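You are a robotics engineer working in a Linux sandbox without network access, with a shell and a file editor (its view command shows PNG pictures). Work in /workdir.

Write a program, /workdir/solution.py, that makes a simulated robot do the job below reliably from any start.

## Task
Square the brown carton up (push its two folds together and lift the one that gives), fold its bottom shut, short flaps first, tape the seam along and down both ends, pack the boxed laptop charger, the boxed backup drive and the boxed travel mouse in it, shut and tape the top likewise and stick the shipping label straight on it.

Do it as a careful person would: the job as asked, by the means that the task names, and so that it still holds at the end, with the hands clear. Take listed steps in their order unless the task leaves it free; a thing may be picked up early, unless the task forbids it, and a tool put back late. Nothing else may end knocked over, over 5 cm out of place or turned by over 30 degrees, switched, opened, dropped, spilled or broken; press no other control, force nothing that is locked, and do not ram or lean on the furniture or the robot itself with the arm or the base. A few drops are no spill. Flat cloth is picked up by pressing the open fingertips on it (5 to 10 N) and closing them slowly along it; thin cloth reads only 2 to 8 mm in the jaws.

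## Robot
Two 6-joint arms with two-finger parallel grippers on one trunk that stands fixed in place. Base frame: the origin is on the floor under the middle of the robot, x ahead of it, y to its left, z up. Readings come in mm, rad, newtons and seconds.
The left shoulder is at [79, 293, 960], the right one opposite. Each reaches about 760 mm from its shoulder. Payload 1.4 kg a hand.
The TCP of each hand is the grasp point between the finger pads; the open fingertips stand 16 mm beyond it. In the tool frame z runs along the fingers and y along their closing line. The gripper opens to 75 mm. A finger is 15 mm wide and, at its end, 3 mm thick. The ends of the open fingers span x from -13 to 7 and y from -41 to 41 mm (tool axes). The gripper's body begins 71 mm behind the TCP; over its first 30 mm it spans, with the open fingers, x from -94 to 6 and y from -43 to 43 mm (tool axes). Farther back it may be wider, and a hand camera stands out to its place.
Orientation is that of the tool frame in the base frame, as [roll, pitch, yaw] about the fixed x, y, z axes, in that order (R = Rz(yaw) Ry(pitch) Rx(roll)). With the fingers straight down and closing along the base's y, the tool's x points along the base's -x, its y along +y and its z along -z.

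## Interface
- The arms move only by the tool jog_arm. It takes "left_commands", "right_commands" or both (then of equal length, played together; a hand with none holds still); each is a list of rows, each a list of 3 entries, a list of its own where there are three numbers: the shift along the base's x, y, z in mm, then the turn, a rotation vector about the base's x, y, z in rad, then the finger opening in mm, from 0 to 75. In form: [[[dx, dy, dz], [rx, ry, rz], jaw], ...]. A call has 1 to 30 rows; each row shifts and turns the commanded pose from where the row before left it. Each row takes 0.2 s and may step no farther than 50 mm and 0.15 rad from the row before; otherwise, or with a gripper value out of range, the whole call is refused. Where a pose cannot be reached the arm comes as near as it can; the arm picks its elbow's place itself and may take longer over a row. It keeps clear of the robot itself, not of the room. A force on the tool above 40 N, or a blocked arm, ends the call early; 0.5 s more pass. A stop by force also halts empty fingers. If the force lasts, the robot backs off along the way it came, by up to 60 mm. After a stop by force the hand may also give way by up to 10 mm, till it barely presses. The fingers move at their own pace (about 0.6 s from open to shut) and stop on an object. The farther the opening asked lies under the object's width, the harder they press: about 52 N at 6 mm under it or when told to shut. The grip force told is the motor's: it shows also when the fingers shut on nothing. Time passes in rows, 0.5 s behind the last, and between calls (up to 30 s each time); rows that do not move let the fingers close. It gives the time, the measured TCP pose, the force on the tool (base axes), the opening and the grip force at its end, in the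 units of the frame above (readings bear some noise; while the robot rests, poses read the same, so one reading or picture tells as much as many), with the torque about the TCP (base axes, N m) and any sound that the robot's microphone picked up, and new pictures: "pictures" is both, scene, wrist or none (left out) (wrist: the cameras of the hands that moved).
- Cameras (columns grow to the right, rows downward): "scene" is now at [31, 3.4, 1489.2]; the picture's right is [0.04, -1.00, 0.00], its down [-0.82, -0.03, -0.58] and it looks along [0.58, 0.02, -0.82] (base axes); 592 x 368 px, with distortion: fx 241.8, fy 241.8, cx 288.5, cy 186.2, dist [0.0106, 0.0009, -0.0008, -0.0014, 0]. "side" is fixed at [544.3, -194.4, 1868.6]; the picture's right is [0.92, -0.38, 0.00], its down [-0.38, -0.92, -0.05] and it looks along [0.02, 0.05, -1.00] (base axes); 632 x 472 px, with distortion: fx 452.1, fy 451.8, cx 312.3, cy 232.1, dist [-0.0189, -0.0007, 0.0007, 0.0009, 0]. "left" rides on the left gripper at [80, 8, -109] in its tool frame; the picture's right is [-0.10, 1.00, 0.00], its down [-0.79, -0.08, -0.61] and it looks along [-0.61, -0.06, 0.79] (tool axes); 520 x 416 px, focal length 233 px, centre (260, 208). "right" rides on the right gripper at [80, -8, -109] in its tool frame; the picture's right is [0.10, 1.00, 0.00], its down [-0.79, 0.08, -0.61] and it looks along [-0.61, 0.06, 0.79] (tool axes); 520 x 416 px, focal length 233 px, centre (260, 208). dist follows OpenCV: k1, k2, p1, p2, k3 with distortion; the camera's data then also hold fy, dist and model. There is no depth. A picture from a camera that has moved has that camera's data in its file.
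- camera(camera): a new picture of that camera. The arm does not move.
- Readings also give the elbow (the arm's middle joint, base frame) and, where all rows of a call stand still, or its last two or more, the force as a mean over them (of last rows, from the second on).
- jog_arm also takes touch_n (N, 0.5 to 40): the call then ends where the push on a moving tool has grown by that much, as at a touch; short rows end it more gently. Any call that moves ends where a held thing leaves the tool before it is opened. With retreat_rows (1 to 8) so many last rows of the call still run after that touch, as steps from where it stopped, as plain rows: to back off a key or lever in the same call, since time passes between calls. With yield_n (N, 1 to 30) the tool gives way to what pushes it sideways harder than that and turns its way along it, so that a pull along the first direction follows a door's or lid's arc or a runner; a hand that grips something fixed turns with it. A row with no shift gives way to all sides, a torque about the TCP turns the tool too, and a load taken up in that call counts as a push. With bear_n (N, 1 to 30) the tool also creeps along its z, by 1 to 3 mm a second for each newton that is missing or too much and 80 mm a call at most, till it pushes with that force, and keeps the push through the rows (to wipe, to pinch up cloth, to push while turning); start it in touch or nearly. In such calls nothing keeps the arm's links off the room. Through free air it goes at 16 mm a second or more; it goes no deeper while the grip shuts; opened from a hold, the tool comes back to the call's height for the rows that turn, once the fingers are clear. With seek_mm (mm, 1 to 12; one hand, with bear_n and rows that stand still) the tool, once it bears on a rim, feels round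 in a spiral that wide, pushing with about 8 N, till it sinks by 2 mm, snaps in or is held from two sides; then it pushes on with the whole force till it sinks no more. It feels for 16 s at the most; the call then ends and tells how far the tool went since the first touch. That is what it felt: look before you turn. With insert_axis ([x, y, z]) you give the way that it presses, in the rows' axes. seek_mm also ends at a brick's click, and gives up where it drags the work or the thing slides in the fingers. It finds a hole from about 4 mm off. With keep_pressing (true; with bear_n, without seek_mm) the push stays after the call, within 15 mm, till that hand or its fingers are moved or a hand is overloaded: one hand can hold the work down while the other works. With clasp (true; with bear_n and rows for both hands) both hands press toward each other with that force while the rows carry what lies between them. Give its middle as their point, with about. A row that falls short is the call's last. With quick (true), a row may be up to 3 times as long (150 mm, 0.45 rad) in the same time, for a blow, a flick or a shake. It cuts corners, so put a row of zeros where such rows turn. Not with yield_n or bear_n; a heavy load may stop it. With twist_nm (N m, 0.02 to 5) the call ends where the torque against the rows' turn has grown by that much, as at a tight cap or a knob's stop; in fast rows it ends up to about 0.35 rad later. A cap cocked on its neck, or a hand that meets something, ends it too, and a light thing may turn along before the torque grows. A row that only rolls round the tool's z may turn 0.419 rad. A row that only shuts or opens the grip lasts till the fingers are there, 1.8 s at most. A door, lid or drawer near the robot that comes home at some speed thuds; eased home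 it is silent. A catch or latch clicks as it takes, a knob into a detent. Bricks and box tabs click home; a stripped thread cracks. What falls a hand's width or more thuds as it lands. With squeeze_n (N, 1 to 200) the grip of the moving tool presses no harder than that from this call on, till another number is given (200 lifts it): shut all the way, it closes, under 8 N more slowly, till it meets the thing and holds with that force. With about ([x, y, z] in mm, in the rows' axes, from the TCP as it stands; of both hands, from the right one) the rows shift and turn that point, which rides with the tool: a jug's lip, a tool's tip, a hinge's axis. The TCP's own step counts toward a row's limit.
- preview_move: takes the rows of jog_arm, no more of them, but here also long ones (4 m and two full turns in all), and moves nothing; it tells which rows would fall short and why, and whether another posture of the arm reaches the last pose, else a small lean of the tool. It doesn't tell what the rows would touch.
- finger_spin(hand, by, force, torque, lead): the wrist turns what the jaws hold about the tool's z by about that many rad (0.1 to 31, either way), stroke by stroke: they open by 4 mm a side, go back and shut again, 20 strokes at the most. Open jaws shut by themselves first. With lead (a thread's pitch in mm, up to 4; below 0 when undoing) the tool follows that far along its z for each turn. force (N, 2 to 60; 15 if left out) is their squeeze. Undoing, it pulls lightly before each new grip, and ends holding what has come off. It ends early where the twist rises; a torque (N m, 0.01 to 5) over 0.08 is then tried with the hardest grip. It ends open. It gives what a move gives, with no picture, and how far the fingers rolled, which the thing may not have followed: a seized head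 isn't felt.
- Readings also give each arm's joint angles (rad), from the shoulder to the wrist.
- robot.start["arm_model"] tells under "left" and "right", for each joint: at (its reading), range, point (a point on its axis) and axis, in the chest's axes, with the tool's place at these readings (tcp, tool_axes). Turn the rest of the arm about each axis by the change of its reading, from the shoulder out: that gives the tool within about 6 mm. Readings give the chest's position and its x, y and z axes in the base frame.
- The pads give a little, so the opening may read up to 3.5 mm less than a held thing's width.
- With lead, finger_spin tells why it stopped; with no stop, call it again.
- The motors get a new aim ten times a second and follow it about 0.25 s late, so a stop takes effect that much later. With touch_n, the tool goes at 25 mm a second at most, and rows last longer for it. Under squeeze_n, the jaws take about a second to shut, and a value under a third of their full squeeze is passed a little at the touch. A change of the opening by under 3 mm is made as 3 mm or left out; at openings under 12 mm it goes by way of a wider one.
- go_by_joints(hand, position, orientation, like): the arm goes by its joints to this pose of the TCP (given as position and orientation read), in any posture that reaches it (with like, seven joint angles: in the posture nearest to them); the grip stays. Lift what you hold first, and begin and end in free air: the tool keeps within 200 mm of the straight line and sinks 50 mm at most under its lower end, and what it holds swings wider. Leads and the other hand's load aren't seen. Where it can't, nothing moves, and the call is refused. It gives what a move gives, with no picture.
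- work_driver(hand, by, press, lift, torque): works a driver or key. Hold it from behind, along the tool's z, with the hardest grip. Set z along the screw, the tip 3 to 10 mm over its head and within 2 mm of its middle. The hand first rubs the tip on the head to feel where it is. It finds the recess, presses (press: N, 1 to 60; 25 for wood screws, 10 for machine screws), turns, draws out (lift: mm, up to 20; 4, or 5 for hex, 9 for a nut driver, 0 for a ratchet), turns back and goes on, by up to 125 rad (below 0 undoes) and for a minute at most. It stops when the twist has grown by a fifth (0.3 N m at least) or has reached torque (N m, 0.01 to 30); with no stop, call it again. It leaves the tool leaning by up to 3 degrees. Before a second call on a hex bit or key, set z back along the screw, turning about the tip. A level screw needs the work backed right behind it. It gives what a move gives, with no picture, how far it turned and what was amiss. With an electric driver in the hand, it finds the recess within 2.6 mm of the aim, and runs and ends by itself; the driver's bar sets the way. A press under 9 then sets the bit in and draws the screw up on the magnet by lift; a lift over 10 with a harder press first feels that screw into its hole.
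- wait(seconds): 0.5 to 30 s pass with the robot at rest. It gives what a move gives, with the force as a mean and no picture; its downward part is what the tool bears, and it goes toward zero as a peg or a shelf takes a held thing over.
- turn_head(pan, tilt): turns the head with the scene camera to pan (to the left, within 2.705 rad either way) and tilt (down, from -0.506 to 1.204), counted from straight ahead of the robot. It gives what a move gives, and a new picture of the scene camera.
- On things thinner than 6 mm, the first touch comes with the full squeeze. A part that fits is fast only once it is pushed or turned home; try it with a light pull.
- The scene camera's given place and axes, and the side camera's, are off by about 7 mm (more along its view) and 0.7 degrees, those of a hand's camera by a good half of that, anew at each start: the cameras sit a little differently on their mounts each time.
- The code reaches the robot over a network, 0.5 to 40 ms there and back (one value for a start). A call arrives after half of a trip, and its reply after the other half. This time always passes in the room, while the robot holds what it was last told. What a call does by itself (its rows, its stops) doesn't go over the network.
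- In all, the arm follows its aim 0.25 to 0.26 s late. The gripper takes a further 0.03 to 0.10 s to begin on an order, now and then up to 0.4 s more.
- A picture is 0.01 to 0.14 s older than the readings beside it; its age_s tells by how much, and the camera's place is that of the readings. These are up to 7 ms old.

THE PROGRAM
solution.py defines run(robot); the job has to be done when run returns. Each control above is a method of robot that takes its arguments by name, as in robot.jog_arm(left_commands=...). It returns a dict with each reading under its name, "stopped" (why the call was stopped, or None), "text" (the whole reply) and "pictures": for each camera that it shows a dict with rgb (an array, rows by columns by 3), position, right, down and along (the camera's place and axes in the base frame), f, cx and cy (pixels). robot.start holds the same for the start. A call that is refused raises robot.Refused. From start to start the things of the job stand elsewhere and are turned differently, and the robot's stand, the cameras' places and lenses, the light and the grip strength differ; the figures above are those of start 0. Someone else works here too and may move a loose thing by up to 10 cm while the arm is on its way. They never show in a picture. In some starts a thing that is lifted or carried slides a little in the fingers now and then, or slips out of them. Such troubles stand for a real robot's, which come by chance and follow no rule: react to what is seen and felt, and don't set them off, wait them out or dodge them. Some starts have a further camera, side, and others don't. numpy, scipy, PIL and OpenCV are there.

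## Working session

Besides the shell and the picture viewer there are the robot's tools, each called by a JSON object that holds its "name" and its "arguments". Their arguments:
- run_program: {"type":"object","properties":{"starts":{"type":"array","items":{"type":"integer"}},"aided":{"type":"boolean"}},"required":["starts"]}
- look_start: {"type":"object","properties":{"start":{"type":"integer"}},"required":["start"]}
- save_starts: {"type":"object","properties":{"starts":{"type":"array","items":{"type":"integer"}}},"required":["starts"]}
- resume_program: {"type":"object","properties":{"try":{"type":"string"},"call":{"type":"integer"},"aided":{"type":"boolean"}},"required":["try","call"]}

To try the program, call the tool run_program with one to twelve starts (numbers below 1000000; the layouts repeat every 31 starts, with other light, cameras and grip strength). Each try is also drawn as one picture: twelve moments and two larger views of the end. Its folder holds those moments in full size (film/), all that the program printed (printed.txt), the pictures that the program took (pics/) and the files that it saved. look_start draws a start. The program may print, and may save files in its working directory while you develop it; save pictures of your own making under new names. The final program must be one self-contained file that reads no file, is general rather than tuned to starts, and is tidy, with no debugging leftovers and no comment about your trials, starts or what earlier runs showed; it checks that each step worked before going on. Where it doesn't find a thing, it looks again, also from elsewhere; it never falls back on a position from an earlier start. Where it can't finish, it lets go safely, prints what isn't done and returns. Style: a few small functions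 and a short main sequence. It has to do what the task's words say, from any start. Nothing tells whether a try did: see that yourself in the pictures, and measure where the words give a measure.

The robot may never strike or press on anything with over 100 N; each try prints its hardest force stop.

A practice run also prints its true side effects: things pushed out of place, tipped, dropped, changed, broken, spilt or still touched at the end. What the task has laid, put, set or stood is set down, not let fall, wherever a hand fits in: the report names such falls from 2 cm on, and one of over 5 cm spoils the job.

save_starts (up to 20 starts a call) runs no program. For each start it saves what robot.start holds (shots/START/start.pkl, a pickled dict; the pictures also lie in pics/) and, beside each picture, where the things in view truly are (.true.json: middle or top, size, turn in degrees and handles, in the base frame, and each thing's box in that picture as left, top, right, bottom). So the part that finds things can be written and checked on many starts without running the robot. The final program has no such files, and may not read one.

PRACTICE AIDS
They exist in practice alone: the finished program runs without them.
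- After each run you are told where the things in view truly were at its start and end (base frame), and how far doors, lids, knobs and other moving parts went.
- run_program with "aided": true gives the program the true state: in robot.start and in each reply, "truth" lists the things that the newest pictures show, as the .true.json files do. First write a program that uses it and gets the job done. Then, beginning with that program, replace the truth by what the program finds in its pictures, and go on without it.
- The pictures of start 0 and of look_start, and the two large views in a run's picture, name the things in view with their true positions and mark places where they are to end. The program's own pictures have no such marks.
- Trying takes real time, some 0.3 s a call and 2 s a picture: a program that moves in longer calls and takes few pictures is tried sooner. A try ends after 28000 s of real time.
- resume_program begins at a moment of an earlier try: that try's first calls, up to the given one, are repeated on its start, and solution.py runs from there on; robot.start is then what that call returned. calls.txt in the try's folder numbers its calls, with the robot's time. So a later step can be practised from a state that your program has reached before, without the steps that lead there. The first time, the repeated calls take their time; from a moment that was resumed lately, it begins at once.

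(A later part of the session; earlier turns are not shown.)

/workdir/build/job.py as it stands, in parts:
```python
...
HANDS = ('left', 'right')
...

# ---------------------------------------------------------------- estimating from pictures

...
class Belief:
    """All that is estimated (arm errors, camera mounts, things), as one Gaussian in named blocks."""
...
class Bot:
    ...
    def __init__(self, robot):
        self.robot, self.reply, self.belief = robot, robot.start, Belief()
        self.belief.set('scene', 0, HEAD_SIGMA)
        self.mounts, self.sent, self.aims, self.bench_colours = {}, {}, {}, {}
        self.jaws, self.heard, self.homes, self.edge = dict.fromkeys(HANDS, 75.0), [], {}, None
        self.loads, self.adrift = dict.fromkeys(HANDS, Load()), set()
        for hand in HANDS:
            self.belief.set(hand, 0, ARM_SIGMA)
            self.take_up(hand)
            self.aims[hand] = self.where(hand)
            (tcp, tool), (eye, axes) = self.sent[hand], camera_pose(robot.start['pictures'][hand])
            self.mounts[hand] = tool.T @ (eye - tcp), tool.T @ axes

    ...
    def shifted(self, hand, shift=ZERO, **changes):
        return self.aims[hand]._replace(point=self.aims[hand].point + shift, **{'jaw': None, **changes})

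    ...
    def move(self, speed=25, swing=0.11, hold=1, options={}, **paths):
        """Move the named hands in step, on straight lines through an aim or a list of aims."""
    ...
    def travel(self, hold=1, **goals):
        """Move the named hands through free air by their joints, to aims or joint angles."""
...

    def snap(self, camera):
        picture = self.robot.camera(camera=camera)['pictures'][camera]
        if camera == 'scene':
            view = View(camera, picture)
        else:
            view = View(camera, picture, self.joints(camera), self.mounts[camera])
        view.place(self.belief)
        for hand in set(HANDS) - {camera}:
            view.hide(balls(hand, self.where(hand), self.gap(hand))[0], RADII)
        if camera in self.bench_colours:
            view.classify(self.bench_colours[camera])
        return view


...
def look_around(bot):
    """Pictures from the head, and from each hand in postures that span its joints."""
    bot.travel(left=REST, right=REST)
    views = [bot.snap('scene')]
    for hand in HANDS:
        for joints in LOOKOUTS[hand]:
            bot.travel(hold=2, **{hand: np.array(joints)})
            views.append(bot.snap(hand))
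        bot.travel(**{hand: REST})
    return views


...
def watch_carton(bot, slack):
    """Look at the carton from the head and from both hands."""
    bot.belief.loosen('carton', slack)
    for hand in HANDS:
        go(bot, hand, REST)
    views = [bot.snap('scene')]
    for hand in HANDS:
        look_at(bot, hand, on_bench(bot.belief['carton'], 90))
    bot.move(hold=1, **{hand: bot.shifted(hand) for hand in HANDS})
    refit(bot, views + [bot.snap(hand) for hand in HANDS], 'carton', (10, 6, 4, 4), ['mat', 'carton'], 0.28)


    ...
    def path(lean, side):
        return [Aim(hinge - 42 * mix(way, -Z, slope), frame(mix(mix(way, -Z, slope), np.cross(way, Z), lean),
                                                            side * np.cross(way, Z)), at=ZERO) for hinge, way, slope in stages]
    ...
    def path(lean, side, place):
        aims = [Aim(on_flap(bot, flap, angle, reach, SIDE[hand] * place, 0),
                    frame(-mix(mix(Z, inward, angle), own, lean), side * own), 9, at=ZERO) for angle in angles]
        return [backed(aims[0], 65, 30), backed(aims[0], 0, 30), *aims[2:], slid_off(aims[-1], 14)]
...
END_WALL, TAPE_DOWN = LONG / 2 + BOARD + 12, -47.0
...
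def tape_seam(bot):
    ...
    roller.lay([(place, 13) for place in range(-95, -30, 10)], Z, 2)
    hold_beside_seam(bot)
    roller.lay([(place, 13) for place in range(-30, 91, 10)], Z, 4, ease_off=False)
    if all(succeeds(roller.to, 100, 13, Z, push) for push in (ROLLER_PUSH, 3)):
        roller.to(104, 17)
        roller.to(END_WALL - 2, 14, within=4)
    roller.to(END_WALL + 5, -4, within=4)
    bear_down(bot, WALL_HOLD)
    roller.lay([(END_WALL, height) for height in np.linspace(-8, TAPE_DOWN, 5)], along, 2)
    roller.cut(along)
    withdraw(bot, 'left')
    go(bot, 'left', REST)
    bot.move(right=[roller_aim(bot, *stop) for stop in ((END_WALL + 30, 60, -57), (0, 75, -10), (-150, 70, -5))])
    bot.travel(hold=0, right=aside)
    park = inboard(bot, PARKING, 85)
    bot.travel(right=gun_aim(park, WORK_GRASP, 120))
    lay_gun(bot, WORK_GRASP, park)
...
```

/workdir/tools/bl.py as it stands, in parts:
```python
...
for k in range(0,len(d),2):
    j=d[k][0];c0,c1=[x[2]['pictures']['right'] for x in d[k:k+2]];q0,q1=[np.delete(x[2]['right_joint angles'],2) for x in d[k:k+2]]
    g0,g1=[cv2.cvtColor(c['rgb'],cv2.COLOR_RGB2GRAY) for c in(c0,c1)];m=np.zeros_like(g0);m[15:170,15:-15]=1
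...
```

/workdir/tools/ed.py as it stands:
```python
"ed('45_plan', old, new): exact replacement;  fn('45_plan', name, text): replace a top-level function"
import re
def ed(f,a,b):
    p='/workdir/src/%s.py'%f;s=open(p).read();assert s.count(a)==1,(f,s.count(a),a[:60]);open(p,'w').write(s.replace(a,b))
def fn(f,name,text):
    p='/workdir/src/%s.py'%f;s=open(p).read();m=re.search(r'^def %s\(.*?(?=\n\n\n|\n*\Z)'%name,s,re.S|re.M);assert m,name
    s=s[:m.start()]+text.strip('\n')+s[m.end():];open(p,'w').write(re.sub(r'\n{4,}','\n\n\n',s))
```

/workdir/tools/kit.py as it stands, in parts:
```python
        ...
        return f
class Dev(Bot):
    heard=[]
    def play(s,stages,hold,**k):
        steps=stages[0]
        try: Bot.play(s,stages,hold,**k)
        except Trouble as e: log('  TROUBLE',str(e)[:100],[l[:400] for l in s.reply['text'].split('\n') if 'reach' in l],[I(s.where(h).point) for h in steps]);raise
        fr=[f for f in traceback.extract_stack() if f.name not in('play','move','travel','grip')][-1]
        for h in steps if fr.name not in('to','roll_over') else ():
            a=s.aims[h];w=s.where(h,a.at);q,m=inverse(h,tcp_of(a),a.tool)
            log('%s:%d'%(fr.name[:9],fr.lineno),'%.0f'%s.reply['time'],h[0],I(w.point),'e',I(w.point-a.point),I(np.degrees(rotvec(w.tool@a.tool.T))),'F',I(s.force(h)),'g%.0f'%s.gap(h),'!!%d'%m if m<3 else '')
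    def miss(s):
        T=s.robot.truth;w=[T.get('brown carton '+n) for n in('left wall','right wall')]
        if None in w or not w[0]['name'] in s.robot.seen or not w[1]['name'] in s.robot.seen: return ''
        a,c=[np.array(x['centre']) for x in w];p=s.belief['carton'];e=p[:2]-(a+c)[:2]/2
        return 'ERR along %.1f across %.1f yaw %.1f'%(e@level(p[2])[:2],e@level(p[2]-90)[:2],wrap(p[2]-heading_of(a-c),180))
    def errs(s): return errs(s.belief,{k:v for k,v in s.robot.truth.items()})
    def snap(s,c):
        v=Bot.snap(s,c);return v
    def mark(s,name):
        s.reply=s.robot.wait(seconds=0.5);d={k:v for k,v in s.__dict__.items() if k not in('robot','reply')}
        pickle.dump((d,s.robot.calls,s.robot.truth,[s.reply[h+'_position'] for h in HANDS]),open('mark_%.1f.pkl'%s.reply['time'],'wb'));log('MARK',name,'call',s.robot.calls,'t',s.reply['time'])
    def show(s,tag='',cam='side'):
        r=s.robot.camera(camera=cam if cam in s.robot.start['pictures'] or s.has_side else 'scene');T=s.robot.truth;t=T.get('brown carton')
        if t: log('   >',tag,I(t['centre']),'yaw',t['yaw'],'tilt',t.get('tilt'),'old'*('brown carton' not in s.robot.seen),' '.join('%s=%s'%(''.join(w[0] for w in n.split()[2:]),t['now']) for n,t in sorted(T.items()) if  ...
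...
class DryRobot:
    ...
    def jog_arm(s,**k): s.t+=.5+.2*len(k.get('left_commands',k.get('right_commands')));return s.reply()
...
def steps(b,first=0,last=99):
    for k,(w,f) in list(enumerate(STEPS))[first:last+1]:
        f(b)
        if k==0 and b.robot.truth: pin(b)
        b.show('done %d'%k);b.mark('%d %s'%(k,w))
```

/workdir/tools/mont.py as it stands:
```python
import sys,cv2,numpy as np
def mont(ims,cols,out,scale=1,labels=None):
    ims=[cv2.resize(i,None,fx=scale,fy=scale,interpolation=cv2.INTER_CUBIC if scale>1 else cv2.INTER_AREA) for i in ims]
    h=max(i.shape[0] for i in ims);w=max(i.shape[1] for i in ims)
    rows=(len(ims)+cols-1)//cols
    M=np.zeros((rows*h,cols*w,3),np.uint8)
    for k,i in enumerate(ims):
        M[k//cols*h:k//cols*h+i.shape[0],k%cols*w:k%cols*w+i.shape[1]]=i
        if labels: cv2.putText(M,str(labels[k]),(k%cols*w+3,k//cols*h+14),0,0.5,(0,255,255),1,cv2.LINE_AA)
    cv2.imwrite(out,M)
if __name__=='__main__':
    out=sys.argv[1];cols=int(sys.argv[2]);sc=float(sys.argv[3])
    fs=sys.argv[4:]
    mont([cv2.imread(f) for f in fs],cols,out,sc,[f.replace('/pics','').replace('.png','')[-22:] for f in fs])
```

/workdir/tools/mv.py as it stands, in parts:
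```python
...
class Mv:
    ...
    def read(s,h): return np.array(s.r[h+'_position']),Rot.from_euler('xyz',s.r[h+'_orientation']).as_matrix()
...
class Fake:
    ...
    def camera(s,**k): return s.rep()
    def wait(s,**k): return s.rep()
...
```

```bash
cd /workdir && ls runs/127_start100/pics/*right.png | tail -6; python3 tools/mont.py /tmp/o.png 3 0.7 $(ls runs/127_start100/pics/*right.png | tail -5) $(ls runs/127_start100/pics/*right.png | tail -13 | head -1)
```

```text
runs/127_start100/pics/475_right.png
runs/127_start100/pics/477_right.png
runs/127_start100/pics/479_right.png
runs/127_start100/pics/482_right.png
runs/127_start100/pics/484_right.png
runs/127_start100/pics/486_right.png
```

View /tmp/o.png

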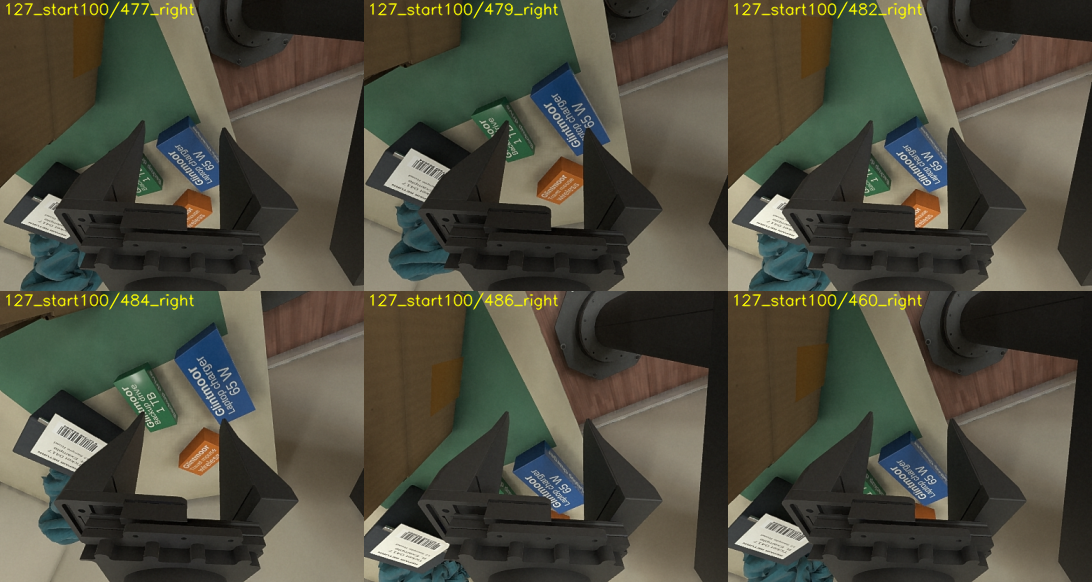

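```bash
cd /workdir && tools/sol <<'EOF'
r=b.robot;z=[0,0,0]
def shift(p,q):
    a,c=(cv2.cvtColor(np.asarray(x['rgb'],np.uint8),cv2.COLOR_RGB2GRAY) for x in (p,q))
    m=cv2.matchTemplate(c,a[70:150,160:360],cv2.TM_CCOEFF_NORMED);y,x=np.unravel_index(m.argmax(),m.shape);return int(x-160),int(y-70),round(float(m.max()),2)
def cam(): return r.camera(camera='right')['pictures']['right']
for row in ([[30,0,0],z],[[-30,0,0],z],[z,[0,-.12,0]],[z,[0,-.12,0]],[z,[0,.12,0]],[z,[0,0,.12]],[z,[.12,0,0]]):
    x=r.jog_arm(right_commands=[row+[75]]*3+[[z,z,75]],pictures='none');p=cam();q0=x['right_joint angles']
    r.wait(seconds=0.6);p2=cam();x=r.wait(seconds=2);q=cam()
    log(row,'stale',shift(p,q),shift(p2,q),np.degrees(q0),np.degrees(np.subtract(x['right_joint angles'],q0)))
EOF
```

```text
(no output)
```

{"name": "run_program", "arguments": {"starts": [100,1]}}

```text
start 100: the program ran to its end; ended at 35 s after 42 calls; force stops 0; side effects: none; picture: runs/130_start100/film.png
truly, at the start (base frame, mm): brown carton middle [408.0, -149.0, 742.0], turned -79.0 degrees; boxed laptop charger middle [348.0, 95.0, 757.0], turned -79.0 degrees; brown carton inside top [369.0, -156.0, 818.0], turned -79.0 degrees; boxed backup drive middle [454.0, 88.0, 752.0], turned -91.0 degrees; boxed travel mouse middle [418.0, 230.0, 758.0], turned -144.0 degrees; shipping label middle [581.0, 83.0, 815.0], turned -72.0 degrees; brown carton left bottom flap middle [324.0, -135.0, 748.0], turned to 0.0 degrees (shut 90.0, open 0.0); brown carton left wall middle [402.0, -119.0, 748.0], turned to 2.0 degrees (shut 90.0, open 0.0); brown carton front bottom flap middle [326.0, -165.0, 742.0], turned to 0.0 degrees (shut 90.0, open 0.0); brown carton back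 bottom flap middle [355.0, -312.0, 751.0], turned to 0.0 degrees (shut 90.0, open 0.0); brown carton back wall middle [437.0, -295.0, 751.0], turned to 178.0 degrees (shut 90.0, open 0.0); brown carton left top flap middle [480.0, -103.0, 748.0], turned to 0.0 degrees (shut 90.0, open 0.0); brown carton front top flap middle [490.0, -132.0, 742.0], turned to 0.0 degrees (shut 90.0, open 0.0); brown carton back top flap middle [520.0, -279.0, 751.0], turned to 0.0 degrees (shut 90.0, open 0.0); label feeder middle [606.0, 91.0, 777.0], turned -72.0 degrees; red tape gun middle [472.0, -542.0, 769.0], turned -5.0 degrees
truly, at the end (base frame, mm): brown carton middle [408.0, -149.0, 742.0], turned -79.0 degrees; boxed laptop charger middle [348.0, 95.0, 757.0], turned -79.0 degrees; brown carton inside top [369.0, -156.0, 818.0], turned -79.0 degrees; boxed backup drive middle [454.0, 88.0, 752.0], turned -91.0 degrees; boxed travel mouse middle [418.0, 230.0, 758.0], turned -144.0 degrees; shipping label middle [581.0, 83.0, 815.0], turned -72.0 degrees; brown carton left bottom flap middle [324.0, -135.0, 748.0], turned to 0.0 degrees (shut 90.0, open 0.0); brown carton front bottom flap middle [326.0, -165.0, 742.0], turned to 0.0 degrees (shut 90.0, open 0.0); brown carton left wall middle [402.0, -119.0, 748.0], turned to 2.0 degrees (shut 90.0, open 0.0); brown carton back bottom flap middle [355.0, -312.0, 751.0], turned to 0.0 degrees (shut 90.0, open 0.0); brown carton back wall middle [437.0, -295.0, 751.0], turned to 178.0 degrees (shut 90.0, open 0.0); brown carton left top flap middle [480.0, -103.0, 748.0], turned to 0.0 degrees (shut 90.0, open 0.0); brown carton front top flap middle [490.0, -132.0, 742.0], turned to 0.0 degrees (shut 90.0, open 0.0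); brown carton back top flap middle [520.0, -279.0, 751.0], turned to 0.0 degrees (shut 90.0, open 0.0); label feeder middle [606.0, 91.0, 777.0], turned -72.0 degrees; red tape gun middle [472.0, -542.0, 769.0], turned -5.0 degrees
truly, parts that move: brown carton left bottom flap turns from 90 (shut) to 0 (open) degrees: 0 at the start, 0 to 0 on the way, 0 at the end; brown carton left wall turns from 90 (shut) to 0 (open) degrees: 2 at the start, 2 to 2 on the way, 2 at the end; brown carton front bottom flap turns from 90 (shut) to 0 (open) degrees: 0 at the start, 0 to 0 on the way, 0 at the end; brown carton back bottom flap turns from 90 (shut) to 0 (open) degrees: 0 at the start, 0 to 0 on the way, 0 at the end; brown carton back wall turns from 90 (shut) to 0 (open) degrees: 178 at the start, 178 to 178 on the way, 178 at the end; brown carton left top flap turns from 90 (shut) to 0 (open) degrees: 0 at the start, 0 to 0 on the way, 0 at the end; brown carton front top flap turns from 90 (shut) to 0 (open) degrees: 0 at the start, 0 to 0 on the way, 0 at the end; brown carton back top flap turns from 90 (shut) to 0 (open) degrees: 0 at the start, 0 to 0 on the way, 0 at the end

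start 1: the program ran to its end; ended at 35 s after 42 calls; force stops 0; side effects: none; picture: runs/130_start1/film.png
truly, at the start (base frame, mm): brown carton middle [450.0, -115.0, 742.0], turned -90.0 degrees; boxed laptop charger middle [350.0, 186.0, 757.0], turned 62.0 degrees; brown carton inside top [410.0, -115.0, 818.0], turned -90.0 degrees; boxed backup drive middle [489.0, 132.0, 752.0], turned -122.0 degrees; boxed travel mouse middle [402.0, 323.0, 758.0], turned 32.0 degrees; shipping label middle [614.0, 120.0, 815.0], turned -90.0 degrees; brown carton left bottom flap middle [370.0, -85.0, 748.0], turned to 0.0 degrees (shut 90.0, open 0.0); brown carton front bottom flap middle [366.0, -115.0, 742.0], turned to 0.0 degrees (shut 90.0, open 0.0); brown carton left wall middle [450.0, -85.0, 748.0], turned to 2.0 degrees (shut 90.0, open 0.0); brown carton back bottom flap middle [366.0, -265.0, 751.0], turned to 0.0 degrees (shut 90.0, open 0.0); brown carton back wall middle [450.0, -265.0, 751.0], turned to 178.0 degrees (shut 90.0, open 0.0); brown carton left top flap middle [530.0, -85.0, 748.0], turned to 0.0 degrees (shut 90.0, open 0.0); brown carton front top flap middle [534.0, -115.0, 742.0], turned to 0.0 degrees (shut 90.0, open 0.0); brown carton back top flap middle [534.0, -265.0, 751.0], turned to 0.0 degrees (shut 90.0, open 0.0); label feeder middle [640.0, 120.0, 777.0], turned -90.0 degrees
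truly, at the end (base frame, mm): brown carton middle [450.0, -115.0, 742.0], turned -90.0 degrees; boxed laptop charger middle [350.0, 186.0, 757.0], turned 62.0 degrees; brown carton inside top [410.0, -115.0, 818.0], turned -90.0 degrees; boxed backup drive middle [489.0, 132.0, 752.0], turned -122.0 degrees; boxed travel mouse middle [402.0, 323.0, 758.0], turned 32.0 degrees; shipping label middle [614.0, 120.0, 815.0], turned -90.0 degrees; brown carton left bottom flap middle [370.0, -85.0, 748.0], turned to 0.0 degrees (shut 90.0, open 0.0); brown carton front bottom flap middle [366.0, -115.0, 742.0], turned to 0.0 degrees (shut 90.0, open 0.0); brown carton left wall middle [450.0, -85.0, 748.0], turned to 2.0 degrees (shut 90.0, open 0.0); brown carton back bottom flap middle [366.0, -265.0, 751.0], turned to 0.0 degrees (shut 90.0, open 0.0); brown carton back wall middle [450.0, -265.0, 751.0], turned to 178.0 degrees (shut 90.0, open 0.0); brown carton left top flap middle [530.0, -85.0, 748.0], turned to 0.0 degrees (shut 90.0, open 0.0); brown carton front top flap middle [534.0, -115.0, 742.0], turned to 0.0 degrees (shut 90.0, open 0.0); brown carton back top flap middle [534.0, -265.0, 751.0], turned to 0.0 degrees (shut 90.0, open 0.0); label feeder middle [640.0, 120.0, 777.0], turned -90.0 degrees
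truly, parts that move: brown carton left bottom flap turns from 90 (shut) to 0 (open) degrees: 0 at the start, 0 to 0 on the way, 0 at the end; brown carton front bottom flap turns from 90 (shut) to 0 (open) degrees: 0 at the start, 0 to 0 on the way, 0 at the end; brown carton left wall turns from 90 (shut) to 0 (open) degrees: 2 at the start, 2 to 2 on the way, 2 at the end; brown carton back bottom flap turns from 90 (shut) to 0 (open) degrees: 0 at the start, 0 to 0 on the way, 0 at the end; brown carton back wall turns from 90 (shut) to 0 (open) degrees: 178 at the start, 178 to 178 on the way, 178 at the end; brown carton left top flap turns from 90 (shut) to 0 (open) degrees: 0 at the start, 0 to 0 on the way, 0 at the end; brown carton front top flap turns from 90 (shut) to 0 (open) degrees: 0 at the start, 0 to 0 on the way, 0 at the end; brown carton back top flap turns from 90 (shut) to 0 (open) degrees: 0 at the start, 0 to 0 on the way, 0 at the end
```

```bash
cd /workdir && for d in $(ls -d runs/* | sort -V | tail -2); do echo $d; cat $d/log.txt | sed -E 's/ +/ /g' | cut -c1-200; done
```

```text
runs/130_start1
 ? right joints allow a turn about the tool's z of: [1.571, -2.618]
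[[30, 0, 0], [0, 0, 0]] stale (1, 2, 0.92) (0, 0, 0.95) [25.1 35.3 0. 63.6 79.9 89.7 25.1] [ 0. 0.1 0. 0. 0.2 0. -0.1]
[[-30, 0, 0], [0, 0, 0]] stale (-1, -1, 0.98) (0, 0, 0.99) [31.3 16.6 0. 91.2 72.4 89.6 30.4] [ 0. -0.1 0. 0.2 -0.3 0. 0.1]
[[0, 0, 0], [0, -0.12, 0]] stale (0, -2, 0.92) (0, 0, 0.96) [ 37.5 0.9 0. 108.7 54.2 101.3 35. ] [ 0.1 0. 0. 0.2 -0.4 0.3 0. ]
[[0, 0, 0], [0, -0.12, 0]] stale (0, -4, 0.97) (0, 0, 1.0) [ 45.8 -12.2 0. 126.3 34.7 117.2 36.6] [ 0.1 -0.1 0. 0.1 -0.2 0.3 0. ]
[[0, 0, 0], [0, 0.12, 0]] stale (0, 2, 0.94) (0, 0, 0.96) [ 37.5 0.3 0. 109.3 52.4 102.5 35.7] [ 0. 0. 0. 0. 0.2 -0.2 -0.1]
[[0, 0, 0], [0, 0, 0.12]] stale (-1, 1, 0.93) (0, 0, 0.97) [ 36.6 -0.5 0. 110.5 50.3 95.6 15. ] [ 0. -0.1 0. 0.1 0. -0.1 -0.3]
[[0, 0, 0], [0.12, 0, 0]] stale (-2, -2, 0.96) (0, 0, 0.99) [ 26. -9.7 0. 123. 36.5 75.6 12.8] [ 0. 0. 0. 0.1 -0.2 -0.2 0. ]
runs/130_start100
 ? right hand out of reach, approached as far as the arm can: row 3 (row 3: joint 4 at its end (1 is at the shoulder); short by 6.0 mm and 0.0 rad)
 ? right joints allow a turn about the tool's z of: [1.745, -2.269]
[[30, 0, 0], [0, 0, 0]] stale (3, 16, 0.91) (0, 0, 0.96) [14. 45.2 0. 46.7 87. 89.5 14.1] [ 0. 0.2 0. -0.2 0.9 0. -0.2]
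[[-30, 0, 0], [0, 0, 0]] stale (-1, -3, 0.93) (0, 0, 0.95) [17.1 21.7 0. 84.6 74.9 89.5 16.1] [ 0.1 -0.2 0. 0. -0.3 0. 0. ]
[[0, 0, 0], [0, -0.12, 0]] stale (1, -2, 0.92) (0, 0, 0.96) [ 20.4 3.3 0. 106.4 52. 95.7 18.2] [ 0.2 -0.3 0. 0.4 -0.6 0.4 0.3]
[[0, 0, 0], [0, -0.12, 0]] stale (0, -2, 0.97) (0, 0, 0.99) [ 25.2 -12.8 0. 127.4 28.2 105.2 18.7] [ 0. 0. 0. 0. -0.3 0.1 0. ]
[[0, 0, 0], [0, 0.12, 0]] stale (1, 2, 0.94) (0, 0, 0.97) [ 20.7 2.7 0. 107. 50.2 97.2 18.8] [ 0. 0.1 0. -0.2 0.4 0. 0.1]
[[0, 0, 0], [0, 0, 0.12]] stale (0, 0, 0.94) (0, 0, 0.97) [ 19.7 2.7 0. 107.3 50.3 89.9 -0.6] [ 0. 0. 0. 0. 0. -0.1 -0.3]
[[0, 0, 0], [0.12, 0, 0]] stale (-2, -1, 0.96) (0, 0, 0.99) [ 8.3 -1.2 0. 114.8 42.2 67.3 -3.5] [ 0.1 -0.1 0. 0.1 -0.2 -0.3 0. ]
```

```bash
cd /workdir && cat > /tmp/e.py <<'EOF'
import sys; sys.path.insert(0,'tools')
from ed import *
ed('40_arms',"""    def snap(self, camera):
        picture""","""    def snap(self, camera):
        \"\"\"A view from a camera, once the soft joints have come to rest.\"\"\"
        if self.reply is not self.rested:
            self.reply = self.rested = self.robot.wait(seconds=0.8)
        picture""")
ed('40_arms',"self.robot, self.reply, self.belief = robot, robot.start, Belief()","self.robot, self.reply, self.rested, self.belief = robot, robot.start, None, Belief()")
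ed('50_survey',"bot.travel(hold=2, **{hand: np.array(joints)})","bot.travel(**{hand: np.array(joints)})")
ed('50_survey',"    bot.move(hold=1, **{hand: bot.shifted(hand) for hand in HANDS})\n","")
ed('66_tape',"np.linspace(-8, TAPE_DOWN, 5)], along, 2)","np.linspace(-10, TAPE_DOWN, 5)], along, 2)")
s=open('tools/kit.py').read()
s=s.replace("if k not in('robot','reply')","if k not in('robot','reply','rested')").replace("class Dev(Bot):\n    heard=[]","class Dev(Bot):\n    heard=[];rested=None")
open('tools/kit.py','w').write(s)
EOF
python3 /tmp/e.py; tools/sol <<'EOF'
steps(b)
EOF
```

```text
(no output)
```

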